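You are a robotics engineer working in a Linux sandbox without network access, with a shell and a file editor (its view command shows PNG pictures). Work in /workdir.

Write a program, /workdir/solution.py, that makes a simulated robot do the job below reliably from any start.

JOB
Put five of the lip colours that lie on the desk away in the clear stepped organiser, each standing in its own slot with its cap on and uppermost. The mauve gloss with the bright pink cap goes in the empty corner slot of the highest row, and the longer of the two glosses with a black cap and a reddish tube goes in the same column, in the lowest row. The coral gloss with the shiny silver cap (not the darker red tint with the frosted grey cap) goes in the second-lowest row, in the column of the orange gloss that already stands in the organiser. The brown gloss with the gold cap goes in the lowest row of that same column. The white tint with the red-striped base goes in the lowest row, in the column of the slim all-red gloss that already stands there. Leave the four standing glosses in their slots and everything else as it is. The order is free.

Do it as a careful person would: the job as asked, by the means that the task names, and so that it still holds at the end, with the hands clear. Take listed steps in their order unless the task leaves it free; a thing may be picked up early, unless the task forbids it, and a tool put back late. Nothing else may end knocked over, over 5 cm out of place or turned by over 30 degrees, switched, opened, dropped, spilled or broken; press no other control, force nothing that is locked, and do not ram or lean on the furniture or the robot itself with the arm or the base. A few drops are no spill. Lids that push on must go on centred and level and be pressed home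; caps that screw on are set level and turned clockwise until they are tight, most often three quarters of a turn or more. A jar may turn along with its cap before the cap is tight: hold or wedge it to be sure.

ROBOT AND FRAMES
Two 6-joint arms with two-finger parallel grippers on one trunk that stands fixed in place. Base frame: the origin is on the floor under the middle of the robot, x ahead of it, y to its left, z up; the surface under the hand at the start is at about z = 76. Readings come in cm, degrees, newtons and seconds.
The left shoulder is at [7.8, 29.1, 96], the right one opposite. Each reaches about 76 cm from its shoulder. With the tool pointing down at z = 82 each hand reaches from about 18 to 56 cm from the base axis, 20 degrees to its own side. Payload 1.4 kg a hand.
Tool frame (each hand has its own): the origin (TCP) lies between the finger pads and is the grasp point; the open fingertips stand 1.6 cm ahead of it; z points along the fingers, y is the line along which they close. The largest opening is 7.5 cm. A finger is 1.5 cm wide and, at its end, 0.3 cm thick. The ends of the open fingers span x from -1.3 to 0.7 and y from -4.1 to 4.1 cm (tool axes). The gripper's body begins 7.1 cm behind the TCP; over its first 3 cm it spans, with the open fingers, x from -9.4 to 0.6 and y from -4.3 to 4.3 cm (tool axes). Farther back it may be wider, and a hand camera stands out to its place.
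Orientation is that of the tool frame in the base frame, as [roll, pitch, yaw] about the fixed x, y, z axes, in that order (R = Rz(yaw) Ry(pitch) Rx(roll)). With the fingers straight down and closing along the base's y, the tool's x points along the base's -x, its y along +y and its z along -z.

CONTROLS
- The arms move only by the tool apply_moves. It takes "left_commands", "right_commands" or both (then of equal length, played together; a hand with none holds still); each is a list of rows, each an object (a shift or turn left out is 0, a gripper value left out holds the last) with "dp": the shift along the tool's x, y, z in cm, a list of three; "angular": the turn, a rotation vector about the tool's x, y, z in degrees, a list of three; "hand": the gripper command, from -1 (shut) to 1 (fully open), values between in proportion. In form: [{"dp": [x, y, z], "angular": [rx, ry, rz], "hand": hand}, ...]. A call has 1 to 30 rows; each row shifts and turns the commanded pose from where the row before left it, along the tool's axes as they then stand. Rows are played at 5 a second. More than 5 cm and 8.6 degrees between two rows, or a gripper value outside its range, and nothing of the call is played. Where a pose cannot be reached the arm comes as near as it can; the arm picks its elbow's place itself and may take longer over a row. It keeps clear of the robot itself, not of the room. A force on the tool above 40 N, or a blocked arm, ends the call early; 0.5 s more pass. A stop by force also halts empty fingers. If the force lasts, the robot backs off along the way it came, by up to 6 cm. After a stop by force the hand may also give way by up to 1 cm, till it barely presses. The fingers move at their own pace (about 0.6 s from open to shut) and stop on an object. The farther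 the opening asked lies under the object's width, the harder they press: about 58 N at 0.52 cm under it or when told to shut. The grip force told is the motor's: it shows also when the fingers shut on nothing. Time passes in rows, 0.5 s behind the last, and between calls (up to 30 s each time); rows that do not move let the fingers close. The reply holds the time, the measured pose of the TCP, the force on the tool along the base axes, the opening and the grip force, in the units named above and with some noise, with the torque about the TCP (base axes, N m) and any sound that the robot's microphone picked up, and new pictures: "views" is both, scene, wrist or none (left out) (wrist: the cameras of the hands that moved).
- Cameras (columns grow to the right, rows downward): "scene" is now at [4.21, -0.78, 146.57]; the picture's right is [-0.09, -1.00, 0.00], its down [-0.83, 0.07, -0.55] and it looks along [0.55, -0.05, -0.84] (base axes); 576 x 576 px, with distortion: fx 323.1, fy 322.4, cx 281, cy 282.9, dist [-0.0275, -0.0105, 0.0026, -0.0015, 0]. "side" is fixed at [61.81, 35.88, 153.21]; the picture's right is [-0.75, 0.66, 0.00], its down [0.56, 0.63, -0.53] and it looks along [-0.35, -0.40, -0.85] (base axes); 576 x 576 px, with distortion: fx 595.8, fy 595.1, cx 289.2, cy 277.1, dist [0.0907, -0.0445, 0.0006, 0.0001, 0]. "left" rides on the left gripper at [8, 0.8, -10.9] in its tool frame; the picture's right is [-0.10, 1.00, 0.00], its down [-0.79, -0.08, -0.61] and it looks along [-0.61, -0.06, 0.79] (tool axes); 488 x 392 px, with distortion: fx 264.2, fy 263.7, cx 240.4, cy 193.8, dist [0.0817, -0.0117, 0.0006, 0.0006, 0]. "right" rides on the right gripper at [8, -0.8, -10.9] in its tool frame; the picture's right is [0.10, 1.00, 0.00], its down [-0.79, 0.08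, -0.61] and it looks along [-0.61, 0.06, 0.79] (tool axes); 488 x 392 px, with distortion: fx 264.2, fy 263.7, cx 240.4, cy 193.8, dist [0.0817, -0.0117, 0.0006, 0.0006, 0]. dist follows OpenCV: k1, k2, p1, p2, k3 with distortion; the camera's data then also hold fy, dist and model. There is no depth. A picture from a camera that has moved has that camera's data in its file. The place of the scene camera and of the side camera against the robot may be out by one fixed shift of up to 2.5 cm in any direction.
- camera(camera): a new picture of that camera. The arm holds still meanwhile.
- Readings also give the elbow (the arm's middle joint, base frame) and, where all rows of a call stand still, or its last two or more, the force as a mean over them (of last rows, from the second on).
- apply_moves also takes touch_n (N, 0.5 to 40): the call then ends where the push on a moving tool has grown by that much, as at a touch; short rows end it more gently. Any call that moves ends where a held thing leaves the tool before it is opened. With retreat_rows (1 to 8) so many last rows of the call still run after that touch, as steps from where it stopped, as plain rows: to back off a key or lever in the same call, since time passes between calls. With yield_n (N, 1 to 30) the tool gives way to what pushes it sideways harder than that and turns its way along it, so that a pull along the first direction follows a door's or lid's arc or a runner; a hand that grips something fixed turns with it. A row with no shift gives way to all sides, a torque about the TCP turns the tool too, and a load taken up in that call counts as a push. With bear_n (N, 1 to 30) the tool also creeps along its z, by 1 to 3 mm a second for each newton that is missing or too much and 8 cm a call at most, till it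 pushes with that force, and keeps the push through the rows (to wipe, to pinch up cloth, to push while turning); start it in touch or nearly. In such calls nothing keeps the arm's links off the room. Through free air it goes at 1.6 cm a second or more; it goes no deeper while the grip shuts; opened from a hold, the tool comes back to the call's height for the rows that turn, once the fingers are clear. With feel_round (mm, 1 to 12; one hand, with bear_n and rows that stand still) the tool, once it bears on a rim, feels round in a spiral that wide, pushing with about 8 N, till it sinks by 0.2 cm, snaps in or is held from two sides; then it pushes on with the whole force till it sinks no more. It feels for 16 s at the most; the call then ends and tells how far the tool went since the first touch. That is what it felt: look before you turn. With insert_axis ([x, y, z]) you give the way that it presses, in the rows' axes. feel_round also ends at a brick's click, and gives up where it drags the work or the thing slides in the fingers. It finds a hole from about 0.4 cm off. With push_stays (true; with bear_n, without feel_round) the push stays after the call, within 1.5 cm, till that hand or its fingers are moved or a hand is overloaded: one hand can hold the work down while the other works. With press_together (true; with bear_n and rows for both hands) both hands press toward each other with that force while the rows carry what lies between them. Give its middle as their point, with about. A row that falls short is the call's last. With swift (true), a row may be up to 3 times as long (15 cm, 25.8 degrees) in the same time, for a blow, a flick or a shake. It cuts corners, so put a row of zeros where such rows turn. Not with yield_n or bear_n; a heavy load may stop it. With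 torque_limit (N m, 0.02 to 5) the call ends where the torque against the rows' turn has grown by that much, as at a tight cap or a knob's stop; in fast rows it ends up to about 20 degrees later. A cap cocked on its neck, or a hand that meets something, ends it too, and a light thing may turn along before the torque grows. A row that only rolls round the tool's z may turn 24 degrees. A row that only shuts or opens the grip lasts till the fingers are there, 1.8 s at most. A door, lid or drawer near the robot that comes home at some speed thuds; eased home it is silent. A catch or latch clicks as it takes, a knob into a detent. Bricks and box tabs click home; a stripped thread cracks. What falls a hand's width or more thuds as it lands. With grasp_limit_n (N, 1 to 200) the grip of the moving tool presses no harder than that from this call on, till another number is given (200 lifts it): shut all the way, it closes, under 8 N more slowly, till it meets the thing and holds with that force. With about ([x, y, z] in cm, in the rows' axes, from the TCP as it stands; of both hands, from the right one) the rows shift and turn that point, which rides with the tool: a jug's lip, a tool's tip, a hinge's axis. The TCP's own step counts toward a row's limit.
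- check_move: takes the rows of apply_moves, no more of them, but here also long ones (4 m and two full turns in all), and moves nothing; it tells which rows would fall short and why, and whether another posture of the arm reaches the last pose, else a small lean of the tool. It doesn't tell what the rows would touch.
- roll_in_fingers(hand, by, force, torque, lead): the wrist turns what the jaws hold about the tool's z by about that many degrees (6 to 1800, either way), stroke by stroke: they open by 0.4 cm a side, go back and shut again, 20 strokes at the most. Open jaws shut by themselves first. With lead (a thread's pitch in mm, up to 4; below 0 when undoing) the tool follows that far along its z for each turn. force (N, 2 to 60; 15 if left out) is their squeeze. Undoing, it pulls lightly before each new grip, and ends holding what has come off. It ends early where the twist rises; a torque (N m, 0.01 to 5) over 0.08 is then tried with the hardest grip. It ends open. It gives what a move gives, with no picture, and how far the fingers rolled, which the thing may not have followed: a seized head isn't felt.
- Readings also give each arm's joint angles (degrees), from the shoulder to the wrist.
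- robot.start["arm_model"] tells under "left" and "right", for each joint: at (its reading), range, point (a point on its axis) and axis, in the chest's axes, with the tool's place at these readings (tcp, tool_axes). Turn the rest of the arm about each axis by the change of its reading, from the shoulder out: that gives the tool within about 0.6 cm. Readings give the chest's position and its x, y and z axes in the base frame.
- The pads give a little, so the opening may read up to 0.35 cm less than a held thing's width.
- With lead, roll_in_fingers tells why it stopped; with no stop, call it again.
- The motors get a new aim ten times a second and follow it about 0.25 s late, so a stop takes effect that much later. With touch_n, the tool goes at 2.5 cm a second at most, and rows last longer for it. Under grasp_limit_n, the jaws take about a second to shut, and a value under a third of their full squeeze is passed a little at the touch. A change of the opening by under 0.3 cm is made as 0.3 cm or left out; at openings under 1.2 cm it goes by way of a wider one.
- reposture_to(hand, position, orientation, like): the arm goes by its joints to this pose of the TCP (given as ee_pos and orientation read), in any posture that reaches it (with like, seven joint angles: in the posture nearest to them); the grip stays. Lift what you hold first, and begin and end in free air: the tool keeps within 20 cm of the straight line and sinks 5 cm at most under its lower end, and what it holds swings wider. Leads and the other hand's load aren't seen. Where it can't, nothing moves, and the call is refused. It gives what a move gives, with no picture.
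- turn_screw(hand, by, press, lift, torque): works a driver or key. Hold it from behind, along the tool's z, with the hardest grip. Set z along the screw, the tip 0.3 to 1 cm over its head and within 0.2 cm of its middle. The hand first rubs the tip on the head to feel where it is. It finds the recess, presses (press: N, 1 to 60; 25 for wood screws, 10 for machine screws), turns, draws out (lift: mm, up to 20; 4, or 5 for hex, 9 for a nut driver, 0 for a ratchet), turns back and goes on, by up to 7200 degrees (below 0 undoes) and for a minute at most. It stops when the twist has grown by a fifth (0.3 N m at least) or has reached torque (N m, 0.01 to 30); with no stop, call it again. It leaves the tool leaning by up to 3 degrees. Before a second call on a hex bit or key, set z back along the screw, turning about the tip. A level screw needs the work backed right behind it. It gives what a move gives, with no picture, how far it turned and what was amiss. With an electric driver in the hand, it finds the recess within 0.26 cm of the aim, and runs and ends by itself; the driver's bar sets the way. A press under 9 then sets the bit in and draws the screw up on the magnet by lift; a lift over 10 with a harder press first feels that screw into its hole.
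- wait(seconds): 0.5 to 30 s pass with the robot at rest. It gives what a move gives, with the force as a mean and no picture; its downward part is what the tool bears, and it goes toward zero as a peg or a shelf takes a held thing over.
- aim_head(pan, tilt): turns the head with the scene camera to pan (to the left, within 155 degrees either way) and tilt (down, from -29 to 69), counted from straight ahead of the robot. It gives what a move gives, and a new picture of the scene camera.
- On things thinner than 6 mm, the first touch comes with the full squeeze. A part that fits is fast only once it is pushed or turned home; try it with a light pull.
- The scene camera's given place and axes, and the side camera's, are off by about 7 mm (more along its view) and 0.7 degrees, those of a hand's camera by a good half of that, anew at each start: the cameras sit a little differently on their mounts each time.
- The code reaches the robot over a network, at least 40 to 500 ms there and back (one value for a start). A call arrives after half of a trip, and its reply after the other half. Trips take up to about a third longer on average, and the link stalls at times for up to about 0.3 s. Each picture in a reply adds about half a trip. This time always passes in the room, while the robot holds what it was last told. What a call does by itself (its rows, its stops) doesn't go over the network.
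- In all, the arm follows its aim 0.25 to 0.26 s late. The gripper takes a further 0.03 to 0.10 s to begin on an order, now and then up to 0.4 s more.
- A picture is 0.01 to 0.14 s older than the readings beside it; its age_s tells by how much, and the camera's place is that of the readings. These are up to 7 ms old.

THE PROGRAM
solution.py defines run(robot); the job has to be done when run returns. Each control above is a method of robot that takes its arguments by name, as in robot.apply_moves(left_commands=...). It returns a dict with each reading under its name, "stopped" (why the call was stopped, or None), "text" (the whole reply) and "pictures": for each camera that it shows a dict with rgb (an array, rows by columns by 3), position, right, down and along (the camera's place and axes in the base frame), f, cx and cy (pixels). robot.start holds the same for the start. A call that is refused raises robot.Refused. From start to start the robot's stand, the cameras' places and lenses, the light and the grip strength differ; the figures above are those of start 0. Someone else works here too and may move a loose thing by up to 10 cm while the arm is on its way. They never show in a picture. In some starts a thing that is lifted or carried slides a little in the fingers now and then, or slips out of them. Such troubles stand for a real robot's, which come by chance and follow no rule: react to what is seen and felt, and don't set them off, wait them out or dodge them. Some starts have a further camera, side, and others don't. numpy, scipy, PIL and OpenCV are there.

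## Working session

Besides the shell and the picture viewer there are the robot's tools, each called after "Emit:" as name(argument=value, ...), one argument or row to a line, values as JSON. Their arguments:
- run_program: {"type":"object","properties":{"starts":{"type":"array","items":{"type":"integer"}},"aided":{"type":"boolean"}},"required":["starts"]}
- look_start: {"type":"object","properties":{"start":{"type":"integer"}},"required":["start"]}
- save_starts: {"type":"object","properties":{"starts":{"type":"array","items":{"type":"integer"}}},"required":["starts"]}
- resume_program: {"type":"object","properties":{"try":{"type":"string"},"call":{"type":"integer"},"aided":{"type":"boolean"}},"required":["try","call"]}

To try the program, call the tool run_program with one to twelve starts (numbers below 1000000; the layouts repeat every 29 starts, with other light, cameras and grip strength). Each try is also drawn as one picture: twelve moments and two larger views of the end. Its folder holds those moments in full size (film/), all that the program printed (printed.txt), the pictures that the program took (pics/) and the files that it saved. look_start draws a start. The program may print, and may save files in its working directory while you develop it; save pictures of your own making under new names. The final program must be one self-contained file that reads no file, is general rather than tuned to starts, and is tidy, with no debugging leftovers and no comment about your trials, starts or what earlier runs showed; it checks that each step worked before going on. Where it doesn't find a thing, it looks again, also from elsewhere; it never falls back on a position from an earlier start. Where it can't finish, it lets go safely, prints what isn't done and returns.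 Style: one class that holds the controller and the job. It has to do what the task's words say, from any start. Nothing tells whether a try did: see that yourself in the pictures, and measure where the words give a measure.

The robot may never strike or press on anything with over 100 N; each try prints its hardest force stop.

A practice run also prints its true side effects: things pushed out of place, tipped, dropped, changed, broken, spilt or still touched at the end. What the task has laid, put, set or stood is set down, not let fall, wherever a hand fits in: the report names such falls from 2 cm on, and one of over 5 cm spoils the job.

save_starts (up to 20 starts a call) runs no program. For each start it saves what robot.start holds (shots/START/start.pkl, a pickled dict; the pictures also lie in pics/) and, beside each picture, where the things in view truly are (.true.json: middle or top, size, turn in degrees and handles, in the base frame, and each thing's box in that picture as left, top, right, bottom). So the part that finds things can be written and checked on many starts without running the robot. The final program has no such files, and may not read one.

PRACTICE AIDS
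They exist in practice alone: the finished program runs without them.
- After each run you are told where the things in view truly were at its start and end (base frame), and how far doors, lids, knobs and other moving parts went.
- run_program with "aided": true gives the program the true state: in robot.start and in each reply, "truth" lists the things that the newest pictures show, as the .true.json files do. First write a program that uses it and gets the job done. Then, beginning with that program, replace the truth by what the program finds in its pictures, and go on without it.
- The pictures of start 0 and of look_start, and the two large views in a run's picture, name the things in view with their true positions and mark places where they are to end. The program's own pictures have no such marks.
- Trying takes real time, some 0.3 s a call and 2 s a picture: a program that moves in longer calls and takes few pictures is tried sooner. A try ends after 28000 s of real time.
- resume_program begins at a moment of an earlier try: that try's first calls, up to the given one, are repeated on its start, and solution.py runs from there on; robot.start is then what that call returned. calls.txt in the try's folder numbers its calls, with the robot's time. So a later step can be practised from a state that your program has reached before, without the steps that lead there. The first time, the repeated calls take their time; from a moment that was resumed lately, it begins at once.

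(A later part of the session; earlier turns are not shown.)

```bash
cd /workdir; mkdir -p dev viz; cat > dev/summ.py <<'E'
import pickle, json, glob, numpy as np
for s in range(32):
    d=pickle.load(open(f'shots/{s}/start.pkl','rb'))
    th={}
    for f in glob.glob(f'shots/{s}/pics/*.true.json'):
        for t in json.load(open(f))['things']: th[t['name']]=t
    print(s, list(d['pictures']), 'head',d['head pan, tilt'], 'scene', d['pictures']['scene']['position'], d['pictures']['scene']['rgb'].shape, d['pictures']['scene']['f'], d['pictures']['left']['f'], 'chest',d['chest position'])
    print('   ', ' | '.join(f"{n[:9]} {t.get('centre',t.get('top'))} {t['yaw']}" for n,t in sorted(th.items()) if not n.endswith(' cap') and 'slot' not in n))
    print('   ', ' | '.join(f"{n} {t.get('centre',t.get('top'))} {t['yaw']}" for n,t in sorted(th.items()) if 'slot' in n))
E
python3 dev/summ.py
```

```text
0 ['scene', 'right', 'left', 'side'] head [-5.1, 56.8] scene [  4.21  -0.78 146.57] (576, 576, 3) 323.1 264.2 chest [0.01, 0.01, 96.0]
    gold-cap  [32.6, -16.0, 76.8] -90.0 | long red  [31.4, 8.0, 76.8] -90.0 | pink-cap  [32.6, 16.0, 76.7] -90.0 | purple li [48.1, -7.3, 76.8] -13.0 | red-strip [31.8, 0.0, 76.9] -90.0 | silver-ca [31.2, -8.0, 76.8] -90.0
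    back row first slot [63.6, 7.5, 78.7] -91.0 | front row first slot [56.1, 7.7, 76.3] -91.0 | front row fourth slot [55.9, 0.2, 76.3] -91.0 | front row sixth slot [55.8, -4.8, 76.3] -91.0 | second row sixth slot [58.3, -4.9, 77.1] -91.0
1 ['scene', 'right', 'left', 'side'] head [-7.0, 62.9] scene [  3.18  -0.96 145.68] (576, 576, 3) 331.7 264.2 chest [0.0, 0.01, 95.99]
    black lip [51.8, 3.5, 77.0] -166.0 | gold-cap  [37.6, -21.0, 76.8] -90.0 | long red  [36.4, 3.0, 76.8] -90.0 | pink-cap  [37.6, 11.0, 76.7] -90.0 | red-strip [36.8, -5.0, 76.9] -90.0 | silver-ca [36.2, -13.0, 76.8] -90.0
    back row first slot [68.6, 2.5, 78.7] -91.0 | front row first slot [61.1, 2.7, 76.3] -91.0 | front row fourth slot [60.9, -4.8, 76.3] -91.0 | front row sixth slot [60.8, -9.8, 76.3] -91.0 | second row sixth slot [63.3, -9.9, 77.1] -91.0
2 ['scene', 'right', 'left', 'side'] head [20.2, 49.1] scene [  4.74   3.44 147.83] (576, 576, 3) 326.4 264.2 chest [-0.01, 0.0, 96.01]
    gold-cap  [37.6, -11.0, 76.8] -90.0 | long red  [36.4, 13.0, 76.8] -90.0 | pink-cap  [37.6, 21.0, 76.7] -90.0 | purple li [53.1, -2.3, 76.8] -13.0 | red-strip [36.9, 5.0, 76.9] -90.0 | silver-ca [36.2, -3.0, 76.8] -90.0
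    back row first slot [68.6, 12.5, 78.7] -91.0 | front row first slot [61.1, 12.7, 76.3] -91.0 | front row fourth slot [60.9, 5.2, 76.3] -91.0 | front row sixth slot [60.8, 0.2, 76.3] -91.0 | second row sixth slot [63.3, 0.1, 77.1] -91.0
3 ['scene', 'right', 'left', 'side'] head [-8.1, 58.4] scene [  3.9   -1.21 146.32] (576, 576, 3) 291.7 264.2 chest [-0.0, 0.01, 96.0]
    black lip [56.8, 8.5, 77.0] -166.0 | gold-cap  [42.6, -16.0, 76.8] -90.0 | long red  [41.4, 8.0, 76.8] -90.0 | pink-cap  [42.6, 16.0, 76.7] -90.0 | red-strip [41.8, 0.0, 76.9] -90.0 | silver-ca [41.2, -8.0, 76.8] -90.0
    back row first slot [73.6, 7.5, 78.7] -91.0 | front row first slot [66.1, 7.7, 76.3] -91.0 | front row fourth slot [65.9, 0.2, 76.3] -91.0 | front row sixth slot [65.8, -4.8, 76.3] -91.0 | second row sixth slot [68.3, -4.9, 77.1] -91.0
4 ['scene', 'right', 'left', 'side'] head [-4.9, 61.8] scene [  3.39  -0.68 145.82] (576, 576, 3) 308.9 264.2 chest [-0.01, -0.01, 96.0]
    black lip [51.8, 8.5, 77.0] -166.0 | gold-cap  [37.6, -16.0, 76.8] -90.0 | long red  [36.4, 8.0, 76.8] -90.0 | pink-cap  [37.6, 16.0, 76.7] -90.0 | red-strip [36.8, 0.0, 76.9] -90.0 | silver-ca [36.2, -8.0, 76.8] -90.0
    back row first slot [68.6, 7.6, 78.7] -91.0 | front row first slot [61.1, 7.7, 76.3] -91.0 | front row fourth slot [60.9, 0.2, 76.3] -91.0 | front row sixth slot [60.8, -4.8, 76.3] -91.0 | second row sixth slot [63.3, -4.8, 77.1] -91.0
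5 ['scene', 'right', 'left', 'side'] head [-11.3, 63.0] scene [  3.06  -1.53 145.65] (576, 576, 3) 294.8 264.2 chest [-0.0, 0.01, 96.01]
    black lip [46.8, 8.5, 77.0] -166.0 | gold-cap  [32.6, -16.0, 76.8] -90.0 | long red  [31.4, 8.0, 76.8] -90.0 | pink-cap  [32.6, 16.0, 76.7] -90.0 | red-strip [31.8, 0.0, 76.9] -90.0 | silver-ca [31.2, -8.0, 76.8] -90.0
    back row first slot [63.6, 7.6, 78.7] -91.0 | front row first slot [56.1, 7.7, 76.3] -91.0 | front row fourth slot [55.9, 0.2, 76.3] -91.0 | front row sixth slot [55.8, -4.8, 76.3] -91.0 | second row sixth slot [58.3, -4.8, 77.1] -91.0
6 ['scene', 'right', 'left', 'side'] head [-3.3, 49.9] scene [  5.23  -0.57 147.7 ] (576, 576, 3) 292.3 264.2 chest [0.01, -0.01, 96.02]
    gold-cap  [37.6, -21.0, 76.8] -90.0 | long red  [36.4, 3.0, 76.8] -90.0 | pink-cap  [37.6, 11.0, 76.7] -90.0 | purple li [53.1, -12.3, 76.8] -13.0 | red-strip [36.8, -5.0, 76.9] -90.0 | silver-ca [36.2, -13.0, 76.8] -90.0
    back row first slot [68.6, 2.5, 78.7] -91.0 | front row first slot [61.1, 2.7, 76.3] -91.0 | front row fourth slot [60.9, -4.8, 76.3] -91.0 | front row sixth slot [60.8, -9.8, 76.3] -91.0 | second row sixth slot [63.3, -9.9, 77.1] -91.0
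7 ['scene', 'right', 'left', 'side'] head [11.0, 58.3] scene [  3.85   1.65 146.34] (576, 576, 3) 289.6 264.2 chest [-0.01, 0.01, 96.01]
    gold-cap  [37.6, -11.0, 76.8] -90.0 | long red  [36.4, 13.0, 76.8] -90.0 | pink-cap  [37.6, 21.0, 76.7] -90.0 | purple li [53.1, -2.3, 76.8] -13.0 | red-strip [36.9, 5.0, 76.9] -90.0 | silver-ca [36.2, -3.0, 76.8] -90.0
    back row first slot [68.6, 12.5, 78.7] -91.0 | front row first slot [61.1, 12.7, 76.3] -91.0 | front row fourth slot [60.9, 5.2, 76.3] -91.0 | front row sixth slot [60.8, 0.2, 76.3] -91.0 | second row sixth slot [63.3, 0.1, 77.1] -91.0
8 ['scene', 'right', 'left', 'side'] head [3.0, 55.6] scene [  4.41   0.47 146.75] (576, 576, 3) 307.7 264.2 chest [-0.0, 0.01, 96.0]
    gold-cap  [42.6, -16.0, 76.8] -90.0 | long red  [41.4, 8.0, 76.8] -90.0 | pink-cap  [42.6, 16.0, 76.7] -90.0 | purple li [58.1, -7.3, 76.8] -13.0 | red-strip [41.8, 0.0, 76.9] -90.0 | silver-ca [41.2, -8.0, 76.8] -90.0
    back row first slot [73.6, 7.6, 78.7] -91.0 | front row first slot [66.1, 7.7, 76.3] -91.0 | front row fourth slot [65.9, 0.2, 76.3] -91.0 | front row sixth slot [65.8, -4.8, 76.3] -91.0 | second row sixth slot [68.3, -4.8, 77.1] -91.0
9 ['scene', 'right', 'left', 'side'] head [2.3, 56.5] scene [  4.28   0.36 146.61] (576, 576, 3) 323.4 264.2 chest [0.0, -0.02, 96.0]
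    gold-cap  [37.6, -16.0, 76.8] -90.0 | long red  [36.4, 8.0, 76.8] -90.0 | pink-cap  [37.6, 16.0, 76.7] -90.0 | purple li [53.1, -7.3, 76.8] -13.0 | red-strip [36.8, 0.0, 76.9] -90.0 | silver-ca [36.2, -8.0, 76.8] -90.0
    back row first slot [68.6, 7.5, 78.7] -91.0 | front row first slot [61.1, 7.7, 76.3] -91.0 | front row fourth slot [60.9, 0.2, 76.3] -91.0 | front row sixth slot [60.8, -4.8, 76.3] -91.0 | second row sixth slot [63.3, -4.9, 77.1] -91.0
10 ['scene', 'right', 'left', 'side'] head [-1.6, 64.4] scene [  2.98  -0.22 145.47] (576, 576, 3) 299.7 264.2 chest [0.01, 0.01, 95.99]
    black lip [46.8, 8.5, 77.0] -166.0 | gold-cap  [32.6, -16.0, 76.8] -90.0 | long red  [31.4, 8.0, 76.8] -90.0 | pink-cap  [32.6, 16.0, 76.7] -90.0 | red-strip [31.8, 0.0, 76.9] -90.0 | silver-ca [31.2, -8.0, 76.8] -90.0
    back row first slot [63.6, 7.5, 78.7] -91.0 | front row first slot [56.1, 7.7, 76.3] -91.0 | front row fourth slot [55.9, 0.2, 76.3] -91.0 | front row sixth slot [55.8, -4.8, 76.3] -91.0 | second row sixth slot [58.3, -4.9, 77.1] -91.0
11 ['scene', 'right', 'left', 'side'] head [-0.2, 61.3] scene [ 3.5000e+00 -3.0000e-02  1.4589e+02] (576, 576, 3) 305.1 264.2 chest [0.01, -0.01, 96.0]
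    gold-cap  [37.6, -21.0, 76.8] -90.0 | long red  [36.4, 3.0, 76.8] -90.0 | pink-cap  [37.6, 11.0, 76.7] -90.0 | purple li [53.1, -12.3, 76.8] -13.0 | red-strip [36.8, -5.0, 76.9] -90.0 | silver-ca [36.2, -13.0, 76.8] -90.0
    back row first slot [68.6, 2.5, 78.7] -91.0 | front row first slot [61.1, 2.7, 76.3] -91.0 | front row fourth slot [60.9, -4.8, 76.3] -91.0 | front row sixth slot [60.8, -9.8, 76.3] -91.0 | second row sixth slot [63.3, -9.9, 77.1] -91.0
12 ['scene', 'right', 'left', 'side'] head [7.5, 63.7] scene [  3.04   1.   145.57] (576, 576, 3) 299.7 264.2 chest [0.01, 0.0, 96.02]
    black lip [51.8, 13.5, 77.0] -166.0 | gold-cap  [37.6, -11.0, 76.8] -90.0 | long red  [36.4, 13.0, 76.8] -90.0 | pink-cap  [37.6, 21.0, 76.7] -90.0 | red-strip [36.8, 5.0, 76.9] -90.0 | silver-ca [36.2, -3.0, 76.8] -90.0
    back row first slot [68.6, 12.6, 78.7] -91.0 | front row first slot [61.1, 12.7, 76.3] -91.0 | front row fourth slot [60.9, 5.2, 76.3] -91.0 | front row sixth slot [60.8, 0.2, 76.3] -91.0 | second row sixth slot [63.3, 0.2, 77.1] -91.0
13 ['scene', 'right', 'left', 'side'] head [0.9, 51.6] scene [  5.01   0.15 147.41] (576, 576, 3) 333.6 264.2 chest [-0.01, 0.0, 96.01]
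    gold-cap  [42.6, -16.0, 76.8] -90.0 | long red  [41.4, 8.0, 76.8] -90.0 | pink-cap  [42.6, 16.0, 76.7] -90.0 | purple li [58.1, -7.3, 76.8] -13.0 | red-strip [41.8, 0.0, 76.9] -90.0 | silver-ca [41.2, -8.0, 76.8] -90.0
    back row first slot [73.6, 7.5, 78.7] -91.0 | front row first slot [66.1, 7.7, 76.3] -91.0 | front row fourth slot [65.9, 0.2, 76.3] -91.0 | front row sixth slot [65.8, -4.8, 76.3] -91.0 | second row sixth slot [68.3, -4.9, 77.1] -91.0
14 ['scene', 'right', 'left', 'side'] head [11.9, 50.9] scene [  4.9    2.   147.52] (576, 576, 3) 297.8 264.2 chest [-0.02, 0.0, 95.99]
    black lip [51.8, 8.5, 77.0] -166.0 | gold-cap  [37.6, -16.0, 76.8] -90.0 | long red  [36.4, 8.0, 76.8] -90.0 | pink-cap  [37.6, 16.0, 76.7] -90.0 | red-strip [36.8, 0.0, 76.9] -90.0 | silver-ca [36.2, -8.0, 76.8] -90.0
    back row first slot [68.6, 7.5, 78.7] -91.0 | front row first slot [61.1, 7.7, 76.3] -91.0 | front row fourth slot [60.9, 0.2, 76.3] -91.0 | front row sixth slot [60.8, -4.8, 76.3] -91.0 | second row sixth slot [63.3, -4.9, 77.1] -91.0
15 ['scene', 'right', 'left', 'side'] head [11.1, 53.7] scene [  4.53   1.8  147.05] (576, 576, 3) 301.5 264.2 chest [0.0, -0.0, 96.01]
    black lip [46.8, 8.5, 77.0] -166.0 | gold-cap  [32.6, -16.0, 76.8] -90.0 | long red  [31.4, 8.0, 76.8] -90.0 | pink-cap  [32.6, 16.0, 76.7] -90.0 | red-strip [31.8, 0.0, 76.9] -90.0 | silver-ca [31.2, -8.0, 76.8] -90.0
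    back row first slot [63.6, 7.5, 78.7] -91.0 | front row first slot [56.1, 7.7, 76.3] -91.0 | front row fourth slot [55.9, 0.2, 76.3] -91.0 | front row sixth slot [55.8, -4.8, 76.3] -91.0 | second row sixth slot [58.3, -4.9, 77.1] -91.0
16 ['scene', 'right', 'left', 'side'] head [-4.7, 48.6] scene [  5.39  -0.83 147.92] (576, 576, 3) 300.5 264.2 chest [-0.0, 0.02, 96.0]
    black lip [51.8, 3.5, 77.0] -166.0 | gold-cap  [37.6, -21.0, 76.8] -90.0 | long red  [36.4, 3.0, 76.8] -90.0 | pink-cap  [37.6, 11.0, 76.7] -90.0 | red-strip [36.8, -5.0, 76.9] -90.0 | silver-ca [36.2, -13.0, 76.8] -90.0
    back row first slot [68.6, 2.5, 78.7] -91.0 | front row first slot [61.1, 2.7, 76.3] -91.0 | front row fourth slot [60.9, -4.8, 76.3] -91.0 | front row sixth slot [60.8, -9.8, 76.3] -91.0 | second row sixth slot [63.3, -9.9, 77.1] -91.0
17 ['scene', 'right', 'left', 'side'] head [9.2, 56.6] scene [  4.16   1.43 146.6 ] (576, 576, 3) 317.2 264.2 chest [-0.01, -0.0, 96.0]
    black lip [51.8, 13.5, 77.0] -166.0 | gold-cap  [37.6, -11.0, 76.8] -90.0 | long red  [36.4, 13.0, 76.8] -90.0 | pink-cap  [37.6, 21.0, 76.7] -90.0 | red-strip [36.9, 5.0, 76.9] -90.0 | silver-ca [36.2, -3.0, 76.8] -90.0
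    back row first slot [68.6, 12.5, 78.7] -91.0 | front row first slot [61.1, 12.7, 76.3] -91.0 | front row fourth slot [60.9, 5.2, 76.3] -91.0 | front row sixth slot [60.8, 0.2, 76.3] -91.0 | second row sixth slot [63.3, 0.1, 77.1] -91.0
18 ['scene', 'right', 'left', 'side'] head [11.1, 60.9] scene [  3.43   1.59 145.96] (576, 576, 3) 296.9 264.2 chest [0.01, -0.01, 95.98]
    gold-cap  [42.6, -16.0, 76.8] -90.0 | long red  [41.4, 8.0, 76.8] -90.0 | pink-cap  [42.6, 16.0, 76.7] -90.0 | purple li [58.1, -7.3, 76.8] -13.0 | red-strip [41.8, 0.0, 76.9] -90.0 | silver-ca [41.2, -8.0, 76.8] -90.0
    back row first slot [73.6, 7.5, 78.7] -91.0 | front row first slot [66.1, 7.7, 76.3] -91.0 | front row fourth slot [65.9, 0.2, 76.3] -91.0 | front row sixth slot [65.8, -4.8, 76.3] -91.0 | second row sixth slot [68.3, -4.9, 77.1] -91.0
19 ['scene', 'right', 'left', 'side'] head [-1.0, 54.1] scene [  4.65  -0.17 146.99] (576, 576, 3) 319.7 264.2 chest [0.01, -0.0, 95.99]
    black lip [51.8, 8.5, 77.0] -166.0 | gold-cap  [37.6, -16.0, 76.8] -90.0 | long red  [36.4, 8.0, 76.8] -90.0 | pink-cap  [37.6, 16.0, 76.7] -90.0 | red-strip [36.8, 0.0, 76.9] -90.0 | silver-ca [36.2, -8.0, 76.8] -90.0
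    back row first slot [68.6, 7.5, 78.7] -91.0 | front row first slot [61.1, 7.7, 76.3] -91.0 | front row fourth slot [60.9, 0.2, 76.3] -91.0 | front row sixth slot [60.8, -4.8, 76.3] -91.0 | second row sixth slot [63.3, -4.9, 77.1] -91.0
20 ['scene', 'right', 'left', 'side'] head [9.3, 64.2] scene [  2.91   1.23 145.5 ] (576, 576, 3) 293.5 264.2 chest [-0.02, 0.01, 95.99]
    black lip [46.8, 8.5, 77.0] -166.0 | gold-cap  [32.6, -16.0, 76.8] -90.0 | long red  [31.4, 8.0, 76.8] -90.0 | pink-cap  [32.6, 16.0, 76.7] -90.0 | red-strip [31.8, 0.0, 76.9] -90.0 | silver-ca [31.2, -8.0, 76.8] -90.0
    back row first slot [63.6, 7.6, 78.7] -91.0 | front row first slot [56.1, 7.7, 76.3] -91.0 | front row fourth slot [55.9, 0.2, 76.3] -91.0 | front row sixth slot [55.8, -4.8, 76.3] -91.0 | second row sixth slot [58.3, -4.8, 77.1] -91.0
21 ['scene', 'right', 'left', 'side'] head [-18.0, 51.1] scene [  4.6   -3.   147.48] (576, 576, 3) 324.5 264.2 chest [-0.01, -0.02, 96.0]
    black lip [51.8, 3.5, 77.0] -166.0 | gold-cap  [37.6, -21.0, 76.8] -90.0 | long red  [36.4, 3.0, 76.8] -90.0 | pink-cap  [37.6, 11.0, 76.7] -90.0 | red-strip [36.8, -5.0, 76.9] -90.0 | silver-ca [36.2, -13.0, 76.8] -90.0
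    back row first slot [68.6, 2.5, 78.7] -91.0 | front row first slot [61.1, 2.7, 76.3] -91.0 | front row fourth slot [60.9, -4.8, 76.3] -91.0 | front row sixth slot [60.8, -9.8, 76.3] -91.0 | second row sixth slot [63.3, -9.9, 77.1] -91.0
22 ['scene', 'right', 'left', 'side'] head [11.6, 55.7] scene [  4.23   1.81 146.74] (576, 576, 3) 319.3 264.2 chest [0.01, 0.01, 95.98]
    black lip [51.8, 13.5, 77.0] -166.0 | gold-cap  [37.6, -11.0, 76.8] -90.0 | long red  [36.4, 13.0, 76.8] -90.0 | pink-cap  [37.6, 21.0, 76.7] -90.0 | red-strip [36.9, 5.0, 76.9] -90.0 | silver-ca [36.2, -3.0, 76.8] -90.0
    back row first slot [68.6, 12.5, 78.7] -91.0 | front row first slot [61.1, 12.7, 76.3] -91.0 | front row fourth slot [60.9, 5.2, 76.3] -91.0 | front row sixth slot [60.8, 0.2, 76.3] -91.0 | second row sixth slot [63.3, 0.1, 77.1] -91.0
23 ['scene', 'right', 'left', 'side'] head [-16.0, 57.7] scene [  3.76  -2.4  146.42] (576, 576, 3) 301.0 264.2 chest [-0.01, -0.02, 95.99]
    gold-cap  [42.6, -16.0, 76.8] -90.0 | long red  [41.4, 8.0, 76.8] -90.0 | pink-cap  [42.6, 16.0, 76.7] -90.0 | purple li [58.1, -7.3, 76.8] -13.0 | red-strip [41.8, 0.0, 76.9] -90.0 | silver-ca [41.2, -8.0, 76.8] -90.0
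    back row first slot [73.6, 7.5, 78.7] -91.0 | front row first slot [66.1, 7.7, 76.3] -91.0 | front row fourth slot [65.9, 0.2, 76.3] -91.0 | front row sixth slot [65.8, -4.8, 76.3] -91.0 | second row sixth slot [68.3, -4.9, 77.1] -91.0
24 ['scene', 'right', 'left', 'side'] head [9.4, 56.4] scene [  4.18   1.46 146.63] (576, 576, 3) 315.3 264.2 chest [-0.01, 0.02, 96.01]
    gold-cap  [37.6, -16.0, 76.8] -90.0 | long red  [36.4, 8.0, 76.8] -90.0 | pink-cap  [37.6, 16.0, 76.7] -90.0 | purple li [53.1, -7.3, 76.8] -13.0 | red-strip [36.8, 0.0, 76.9] -90.0 | silver-ca [36.2, -8.0, 76.8] -90.0
    back row first slot [68.6, 7.5, 78.7] -91.0 | front row first slot [61.1, 7.7, 76.3] -91.0 | front row fourth slot [60.9, 0.2, 76.3] -91.0 | front row sixth slot [60.8, -4.8, 76.3] -91.0 | second row sixth slot [63.3, -4.9, 77.1] -91.0
25 ['scene', 'right', 'left', 'side'] head [-13.8, 66.8] scene [  2.34  -1.7  145.16] (576, 576, 3) 292.7 264.2 chest [0.01, -0.0, 96.01]
    black lip [46.8, 8.5, 77.0] -166.0 | gold-cap  [32.6, -16.0, 76.8] -90.0 | long red  [31.4, 8.0, 76.8] -90.0 | pink-cap  [32.6, 16.0, 76.7] -90.0 | red-strip [31.8, 0.0, 76.9] -90.0 | silver-ca [31.2, -8.0, 76.8] -90.0
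    back row first slot [63.6, 7.6, 78.7] -91.0 | front row first slot [56.1, 7.7, 76.3] -91.0 | front row fourth slot [55.9, 0.2, 76.3] -91.0 | front row sixth slot [55.8, -4.8, 76.3] -91.0 | second row sixth slot [58.3, -4.8, 77.1] -91.0
26 ['scene', 'right', 'left', 'side'] head [4.9, 52.4] scene [  4.87   0.82 147.27] (576, 576, 3) 291.6 264.2 chest [-0.01, -0.0, 96.02]
    gold-cap  [37.6, -21.0, 76.8] -90.0 | long red  [36.4, 3.0, 76.8] -90.0 | pink-cap  [37.6, 11.0, 76.7] -90.0 | purple li [53.1, -12.3, 76.8] -13.0 | red-strip [36.8, -5.0, 76.9] -90.0 | silver-ca [36.2, -13.0, 76.8] -90.0
    back row first slot [68.6, 2.5, 78.7] -91.0 | front row first slot [61.1, 2.7, 76.3] -91.0 | front row fourth slot [60.9, -4.8, 76.3] -91.0 | front row sixth slot [60.8, -9.8, 76.3] -91.0 | second row sixth slot [63.3, -9.9, 77.1] -91.0
27 ['scene', 'right', 'left', 'side'] head [-1.8, 51.2] scene [  5.06  -0.31 147.46] (576, 576, 3) 293.2 264.2 chest [-0.01, -0.0, 96.0]
    black lip [51.8, 13.5, 77.0] -166.0 | gold-cap  [37.6, -11.0, 76.8] -90.0 | long red  [36.4, 13.0, 76.8] -90.0 | pink-cap  [37.6, 21.0, 76.7] -90.0 | red-strip [36.9, 5.0, 76.9] -90.0 | silver-ca [36.2, -3.0, 76.8] -90.0
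    back row first slot [68.6, 12.5, 78.7] -91.0 | front row first slot [61.1, 12.7, 76.3] -91.0 | front row fourth slot [60.9, 5.2, 76.3] -91.0 | front row sixth slot [60.8, 0.2, 76.3] -91.0 | second row sixth slot [63.3, 0.1, 77.1] -91.0
28 ['scene', 'right', 'left', 'side'] head [14.9, 56.1] scene [  4.05   2.3  146.68] (576, 576, 3) 292.3 264.2 chest [0.01, -0.01, 96.0]
    gold-cap  [42.6, -16.0, 76.8] -90.0 | long red  [41.4, 8.0, 76.8] -90.0 | pink-cap  [42.6, 16.0, 76.7] -90.0 | purple li [58.1, -7.3, 76.8] -13.0 | red-strip [41.8, 0.0, 76.9] -90.0 | silver-ca [41.2, -8.0, 76.8] -90.0
    back row first slot [73.6, 7.5, 78.7] -91.0 | front row first slot [66.1, 7.7, 76.3] -91.0 | front row fourth slot [65.9, 0.2, 76.3] -91.0 | front row sixth slot [65.8, -4.8, 76.3] -91.0 | second row sixth slot [68.3, -4.9, 77.1] -91.0
29 ['scene', 'right', 'left', 'side'] head [12.2, 62.6] scene [  3.1    1.67 145.71] (576, 576, 3) 334.9 264.2 chest [-0.01, 0.0, 96.0]
    black lip [46.8, 8.5, 77.0] -166.0 | gold-cap  [32.6, -16.0, 76.8] -90.0 | long red  [31.4, 8.0, 76.8] -90.0 | pink-cap  [32.6, 16.0, 76.7] -90.0 | red-strip [31.8, 0.0, 76.9] -90.0 | silver-ca [31.2, -8.0, 76.8] -90.0
    back row first slot [63.6, 7.6, 78.7] -91.0 | front row first slot [56.1, 7.7, 76.3] -91.0 | front row fourth slot [55.9, 0.2, 76.3] -91.0 | front row sixth slot [55.8, -4.8, 76.3] -91.0 | second row sixth slot [58.3, -4.8, 77.1] -91.0
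30 ['scene', 'right', 'left', 'side'] head [-14.7, 57.6] scene [  3.84  -2.21 146.45] (576, 576, 3) 317.3 264.2 chest [-0.0, -0.0, 96.0]
    black lip [51.8, 3.5, 77.0] -166.0 | gold-cap  [37.6, -21.0, 76.8] -90.0 | long red  [36.4, 3.0, 76.8] -90.0 | pink-cap  [37.6, 11.0, 76.7] -90.0 | red-strip [36.8, -5.0, 76.9] -90.0 | silver-ca [36.2, -13.0, 76.8] -90.0
    back row first slot [68.6, 2.5, 78.7] -91.0 | front row first slot [61.1, 2.7, 76.3] -91.0 | front row fourth slot [60.9, -4.8, 76.3] -91.0 | front row sixth slot [60.8, -9.8, 76.3] -91.0 | second row sixth slot [63.3, -9.9, 77.1] -91.0
31 ['scene', 'right', 'left', 'side'] head [21.4, 59.7] scene [  3.2    3.05 146.13] (576, 576, 3) 291.2 264.2 chest [0.0, -0.0, 95.99]
    black lip [51.8, 13.5, 77.0] -166.0 | gold-cap  [37.6, -11.0, 76.8] -90.0 | long red  [36.4, 13.0, 76.8] -90.0 | pink-cap  [37.6, 21.0, 76.7] -90.0 | red-strip [36.8, 5.0, 76.9] -90.0 | silver-ca [36.2, -3.0, 76.8] -90.0
    back row first slot [68.6, 12.6, 78.7] -91.0 | front row first slot [61.1, 12.7, 76.3] -91.0 | front row fourth slot [60.9, 5.2, 76.3] -91.0 | front row sixth slot [60.8, 0.2, 76.3] -91.0 | second row sixth slot [63.3, 0.2, 77.1] -91.0
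```

```bash
cd /workdir; cat > dev/mont.py <<'E'
import pickle, numpy as np, cv2
ims=[]
for s in range(12):
    d=pickle.load(open(f'shots/{s}/start.pkl','rb'))
    im=d['pictures']['scene']['rgb'][130:430,90:490]
    im=im.copy(); cv2.putText(im,str(s),(5,20),0,0.7,(255,255,0),2)
    ims.append(im)
M=np.vstack([np.hstack(ims[i*4:i*4+4]) for i in range(3)])
cv2.imwrite('viz/m.png',M[...,::-1])
d=pickle.load(open(f'shots/0/start.pkl','rb'))
cv2.imwrite('viz/s0.png',cv2.resize(d['pictures']['side']['rgb'][190:576,0:400],None,fx=3,fy=3,interpolation=cv2.INTER_CUBIC)[...,::-1])
E
python3 dev/mont.py
```

```text
(no output)
```

View /workdir/viz/m.png

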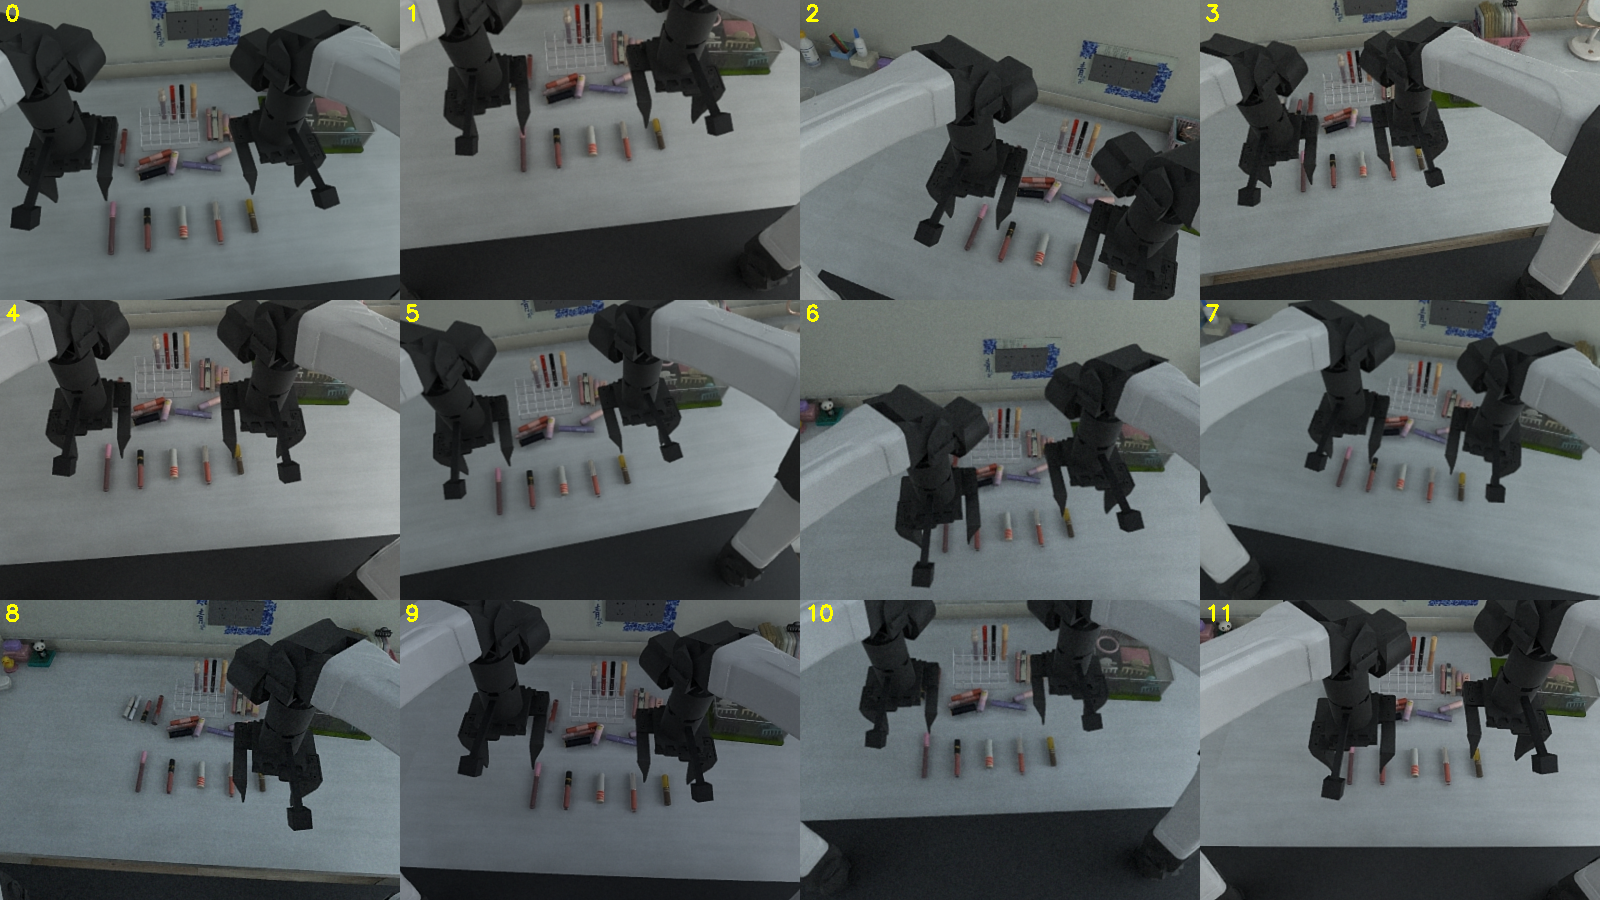

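View /workdir/viz/s0.png

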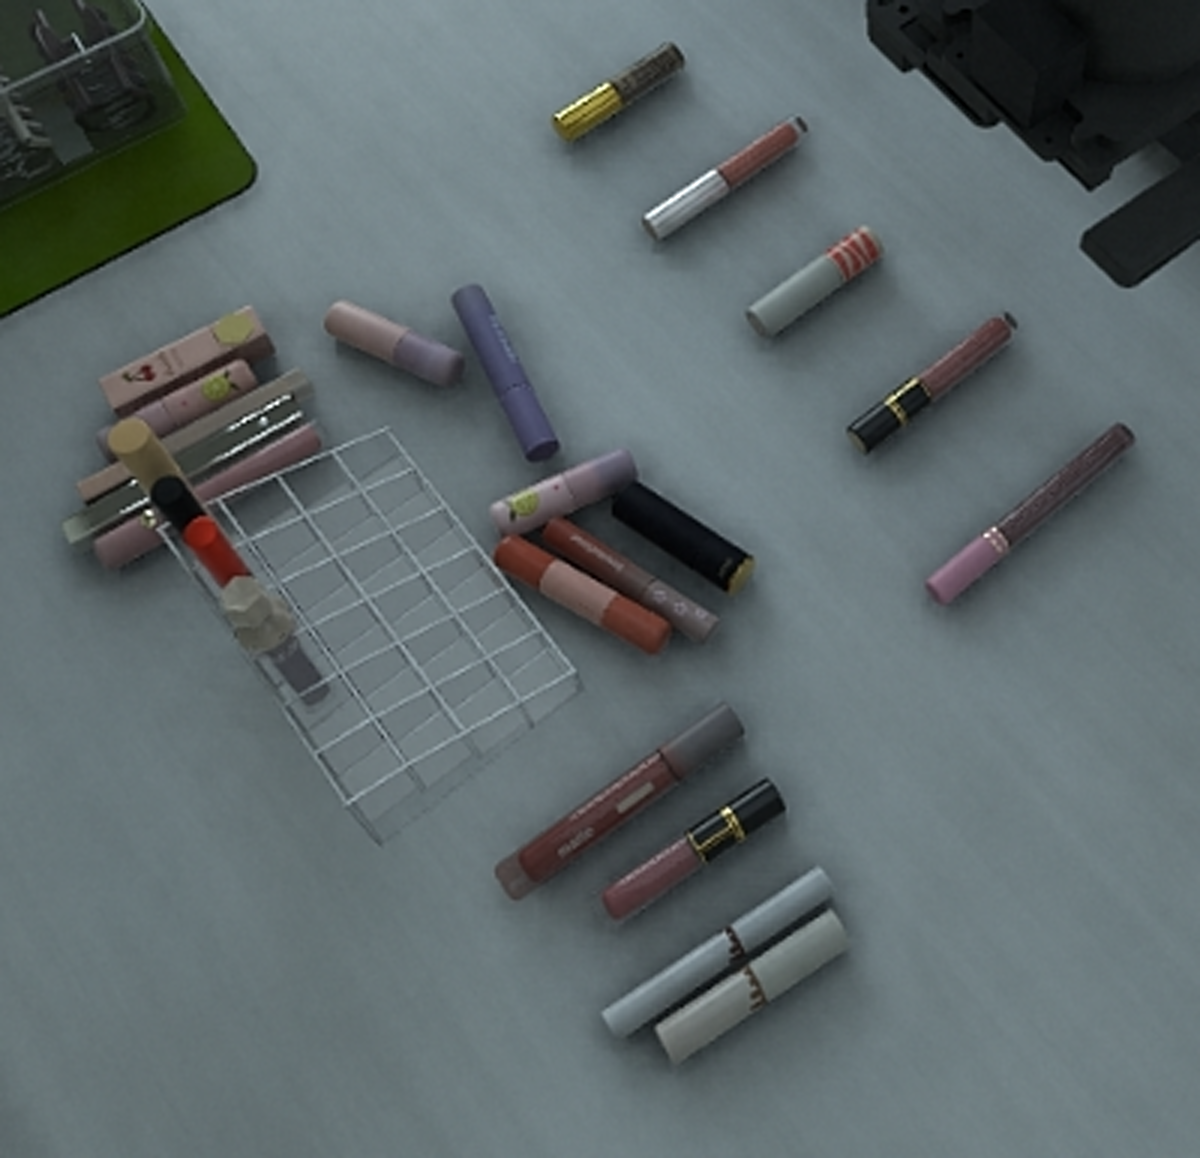

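```bash
cd /workdir; cat > dev/kin.py <<'E'
import numpy as np, pickle
from scipy.spatial.transform import Rotation as Rot
from scipy.optimize import least_squares
def rot(v): 
    import cv2
    return cv2.Rodrigues(np.asarray(v,float))[0]
class Arm:
    def __init__(s,m,chest=(0,0,96.)):
        idx=[0,1,3,4,5,6]
        s.at=np.array(m['at'])[idx]; s.rng=np.array(m['range'])[idx]
        s.pt=np.array(m['point'])[idx]+chest; s.ax=np.array(m['axis'])[idx]; s.ax/=np.linalg.norm(s.ax,axis=1)[:,None]
        s.p0=np.array(m['tcp'])+chest; s.R0=Rot.from_matrix(np.array(m['tool_axes']).T).as_matrix()
    def fk(s,q,full=False):
        R=np.eye(3); t=np.zeros(3); P=[];A=[]
        for i in range(6):
            P.append(R@s.pt[i]+t); A.append(R@s.ax[i])
            r=rot(s.ax[i]*np.radians(q[i]-s.at[i]))
            t=t+R@(s.pt[i]-r@s.pt[i]); R=R@r
        if full: return R@s.p0+t,R@s.R0,np.array(P),np.array(A)
        return R@s.p0+t,R@s.R0
    def ik(s,p,R,q0=None,margin=2,it=60):
        q=np.array(s.at if q0 is None else q0,float)
        lo,hi=s.rng[:,0]+margin,s.rng[:,1]-margin
        for k in range(it):
            pp,RR,P,A=s.fk(q,True)
            e=np.r_[p-pp,20*Rot.from_matrix(R@RR.T).as_rotvec()]
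            if np.linalg.norm(e)<0.01: break
            J=np.vstack([np.cross(A,pp-P).T,20*A.T])
            free=np.ones(6,bool)
            for _ in range(2):
                Jf=J*free
                d=np.degrees(np.linalg.solve(Jf.T@Jf+0.5*np.eye(6),Jf.T@e))
                free&=~(((q<=lo)&(d<0))|((q>=hi)&(d>0)))
            d*=min(1,20/max(1e-9,np.abs(d).max()))
            q=np.clip(q+d,lo,hi)
        return q,np.linalg.norm(e)
def toolR(u,down_dir,beta,sign):
    """u: tube axis (to cap); down_dir: unit dir perpendicular to u in which tool approaches"""
    b=np.radians(beta)
    z=np.cos(b)*down_dir-np.sin(b)*u
    x=sign*(np.cos(b)*u+np.sin(b)*down_dir)
    return np.c_[x,np.cross(z,x),z]
if __name__=='__main__':
    d=pickle.load(open('shots/0/start.pkl','rb'))
    arms={h:Arm(d['arm_model'][h]) for h in('left','right')}
    np.set_printoptions(precision=0,suppress=True,linewidth=200)
    def best(a,p,R):
        r=[a.ik(p,R,q0) for q0 in (None,[20,40,90,0,90,0],[20,40,90,40,40,80],[20,40,90,40,140,-80],[20,40,90,40,40,-80],[20,40,90,40,140,80])]
        return min(r,key=lambda x:x[1])
    print('direct pick, left arm, max beta')
    for x in (35,40,45):
        for sign in(-1,1):
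            row=[]
            for y in (21,16,8,0,-8,-16):
                ok=[b for b in range(0,50,5) if best(arms['left'],np.array([x,y,78.]),toolR(np.array([1.,0,0]),np.array([0,0,-1.]),b,sign))[1]<0.1]
                row.append(f"{y}:{(min(ok),max(ok)) if ok else None}")
            print(x,sign,row)
    print('place, left arm')
    for p in ([56,7.7,83],[66,7.7,83],[66,0,83],[61,-5,83],[63.6,7.5,89],[73.6,7.5,89],[68.6,2.5,89]):
        for sign in (-1,1):
            row=[]
            for az in range(-120,61,15):
                dd=np.array([np.cos(np.radians(az)),np.sin(np.radians(az)),0])
                ok=[b for b in range(0,91,10) if best(arms['left'],np.array(p,float),toolR(np.array([0,0,1.]),dd,b,sign))[1]<0.1]
                if ok: row.append(f"{az}:{min(ok)}-{max(ok)}")
            print(p,sign,row)
E
time python3 dev/kin.py
```

```text
direct pick, left arm, max beta
35 -1 ['21:(0, 35)', '16:(0, 35)', '8:(0, 30)', '0:(0, 20)', '-8:(0, 10)', '-16:None']
35 1 ['21:None', '16:None', '8:None', '0:None', '-8:None', '-16:None']
40 -1 ['21:(0, 30)', '16:(0, 25)', '8:(0, 20)', '0:(0, 10)', '-8:None', '-16:None']
40 1 ['21:None', '16:None', '8:None', '0:None', '-8:None', '-16:None']
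45 -1 ['21:(0, 20)', '16:(0, 15)', '8:(0, 10)', '0:(0, 0)', '-8:None', '-16:None']
45 1 ['21:None', '16:None', '8:None', '0:None', '-8:None', '-16:None']
place, left arm
[56, 7.7, 83] -1 ['-90:0-60', '-75:0-70', '-60:0-70', '-45:0-70', '-30:0-70', '-15:0-70', '0:0-70', '15:0-70', '30:0-70', '45:10-60']
[56, 7.7, 83] 1 ['-90:20-80', '45:10-80']
[66, 7.7, 83] -1 ['-90:0-0', '-75:0-30', '-60:0-40', '-45:0-50', '-30:0-50', '-15:0-50', '0:0-50', '15:0-40', '30:0-30', '45:0-0']
[66, 7.7, 83] 1 []
[66, 0, 83] -1 ['-75:0-20', '-60:0-30', '-45:0-40', '-30:0-40', '-15:0-40', '0:0-40', '15:0-30', '30:0-10']
[66, 0, 83] 1 []
[61, -5, 83] -1 ['-90:0-20', '-75:0-30', '-60:0-40', '-45:0-40', '-30:0-50', '-15:0-40', '0:0-40', '15:0-30', '30:0-10']
[61, -5, 83] 1 []
[63.6, 7.5, 89] -1 ['-90:0-0', '-75:0-30', '-60:0-40', '-45:0-50', '-30:0-50', '-15:0-50', '0:0-50', '15:0-40', '30:0-30', '45:0-10']
[63.6, 7.5, 89] 1 []
[73.6, 7.5, 89] -1 ['-60:0-10', '-45:0-20', '-30:0-30', '-15:0-30', '0:0-20', '15:0-20']
[73.6, 7.5, 89] 1 []
[68.6, 2.5, 89] -1 ['-75:0-10', '-60:0-20', '-45:0-30', '-30:0-30', '-15:0-30', '0:0-30', '15:0-20', '30:0-10']
[68.6, 2.5, 89] 1 []
real	3m33.101s
user	3m32.929s
sys	0m0.136s
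```

```bash
cd /workdir
cat > dev/base.py <<'E'
import numpy as np, cv2, pickle
def rot(v): return cv2.Rodrigues(np.asarray(v,float))[0]
def rotvec(R): return cv2.Rodrigues(np.asarray(R,float))[0].ravel()
def rpy(a):
    r,p,y=np.radians(a); return rot([0,0,y])@rot([0,p,0])@rot([r,0,0])
def tool(az,down):
    """fingers pointing at azimuth az, `down` degrees below level, camera below/behind"""
    a,b=np.radians([az,down]); h=np.array([np.cos(a),np.sin(a),0]); U=np.array([0,0,1.])
    z=np.cos(b)*h-np.sin(b)*U; x=-(np.sin(b)*h+np.cos(b)*U)
    return np.c_[x,np.cross(z,x),z]
class Base:
    def __init__(s,robot):
        s.r=robot; s.last=robot.start; s.log=[]
        s.cmd={h:s.pose(h) for h in('left','right')}
    def pose(s,h): return np.array(s.last[h+'_ee_pos'],float),rpy(s.last[h+'_orientation'])
    def rows(s,h,p,R,step=3.,turn=6.,n=None):
        p0,R0=s.cmd[h]; w=rotvec(R0.T@R)
        n=n or max(1,int(np.ceil(max(np.linalg.norm(p-p0)/step,np.degrees(np.linalg.norm(w))/turn))))
        return [dict(dp=((R0@rot(w*i/n)).T@(p-p0)/n).tolist(),angular=np.degrees(w/n).tolist()) for i in range(n)]
    def move(s,h,p,R=None,step=3.,turn=6.,hand=None,still=0,**k):
        p=np.array(p,float); R=s.cmd[h][1] if R is None else R
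        rows=s.rows(h,p,R,step,turn)+[{'dp':[0,0,0]} for _ in range(still)]
        if hand is not None: rows[0]['hand']=hand
        for i in range(0,len(rows),30):
            s.last=s.r.apply_moves(**{h+'_commands':rows[i:i+30]},**k)
            if s.last['stopped']: print('STOP',s.last['stopped']); break
        s.cmd[h]=(p,R)
        pp,RR=s.pose(h)
        print(h,'t',s.last['time_s'],'cmd',np.round(p,2),'err',np.round(pp-p,2),'rot',np.round(np.degrees(rotvec(RR@R.T)),1),'F',s.last[h+'_contact_force'],'q',s.last[h+'_joint angles'],'open',s.last[h+'_opening'])
    def snap(s,cam,tag=''):
        r=s.r.camera(camera=cam); d=dict(r); d['tag']=tag; d['cam']=cam; s.log.append(d); return r
    def save(s): pickle.dump(s.log,open('log.pkl','wb'))
E
cat > dev/e1.py <<'E'
def run(robot):
    b=Base(robot)
    b.move('left',[25,38,98],tool(20,90)); b.move('right',[25,-38,98],tool(-20,90))
    r=robot.aim_head(pan=0,tilt=55); print(r['text']); b.snap('scene','survey'); b.snap('side')
    # repeat zero move
    for i in range(3): b.move('left',[25,38,98])
    # small steps
    for i in range(1,9): b.move('left',[25+0.1*i,38,98])
    b.move('left',[40,8,90],tool(0,90)); b.snap('left','tubes')
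    b.move('left',[38,8,82],tool(0,90)); b.snap('left','tubes')
    b.move('left',[38,8,92],tool(0,90))
    b.move('left',[58,3,94],tool(-20,85)); b.snap('left','org')
    b.move('left',[58,10,92],tool(-30,70)); b.snap('left','org')
    b.move('left',[56,18,90],tool(-60,70)); b.snap('left','org')
    b.move('left',[56,8,90],tool(-20,35)); b.snap('left','org'); b.snap('scene'); b.snap('side')
    b.move('right',[52,-12,96],tool(50,70)); b.snap('right','obs')
    b.move('right',[46,-8,96],tool(80,60)); b.snap('right','obs')
    b.move('left',[56,8,90],hand=-0.6,still=4); b.snap('right','obs'); b.snap('left','closed')
    b.move('right',[46,-10,92],tool(85,45)); b.snap('right','obs')
    b.save()
E
cat dev/base.py dev/e1.py > solution.py
```

```text
(no output)
```

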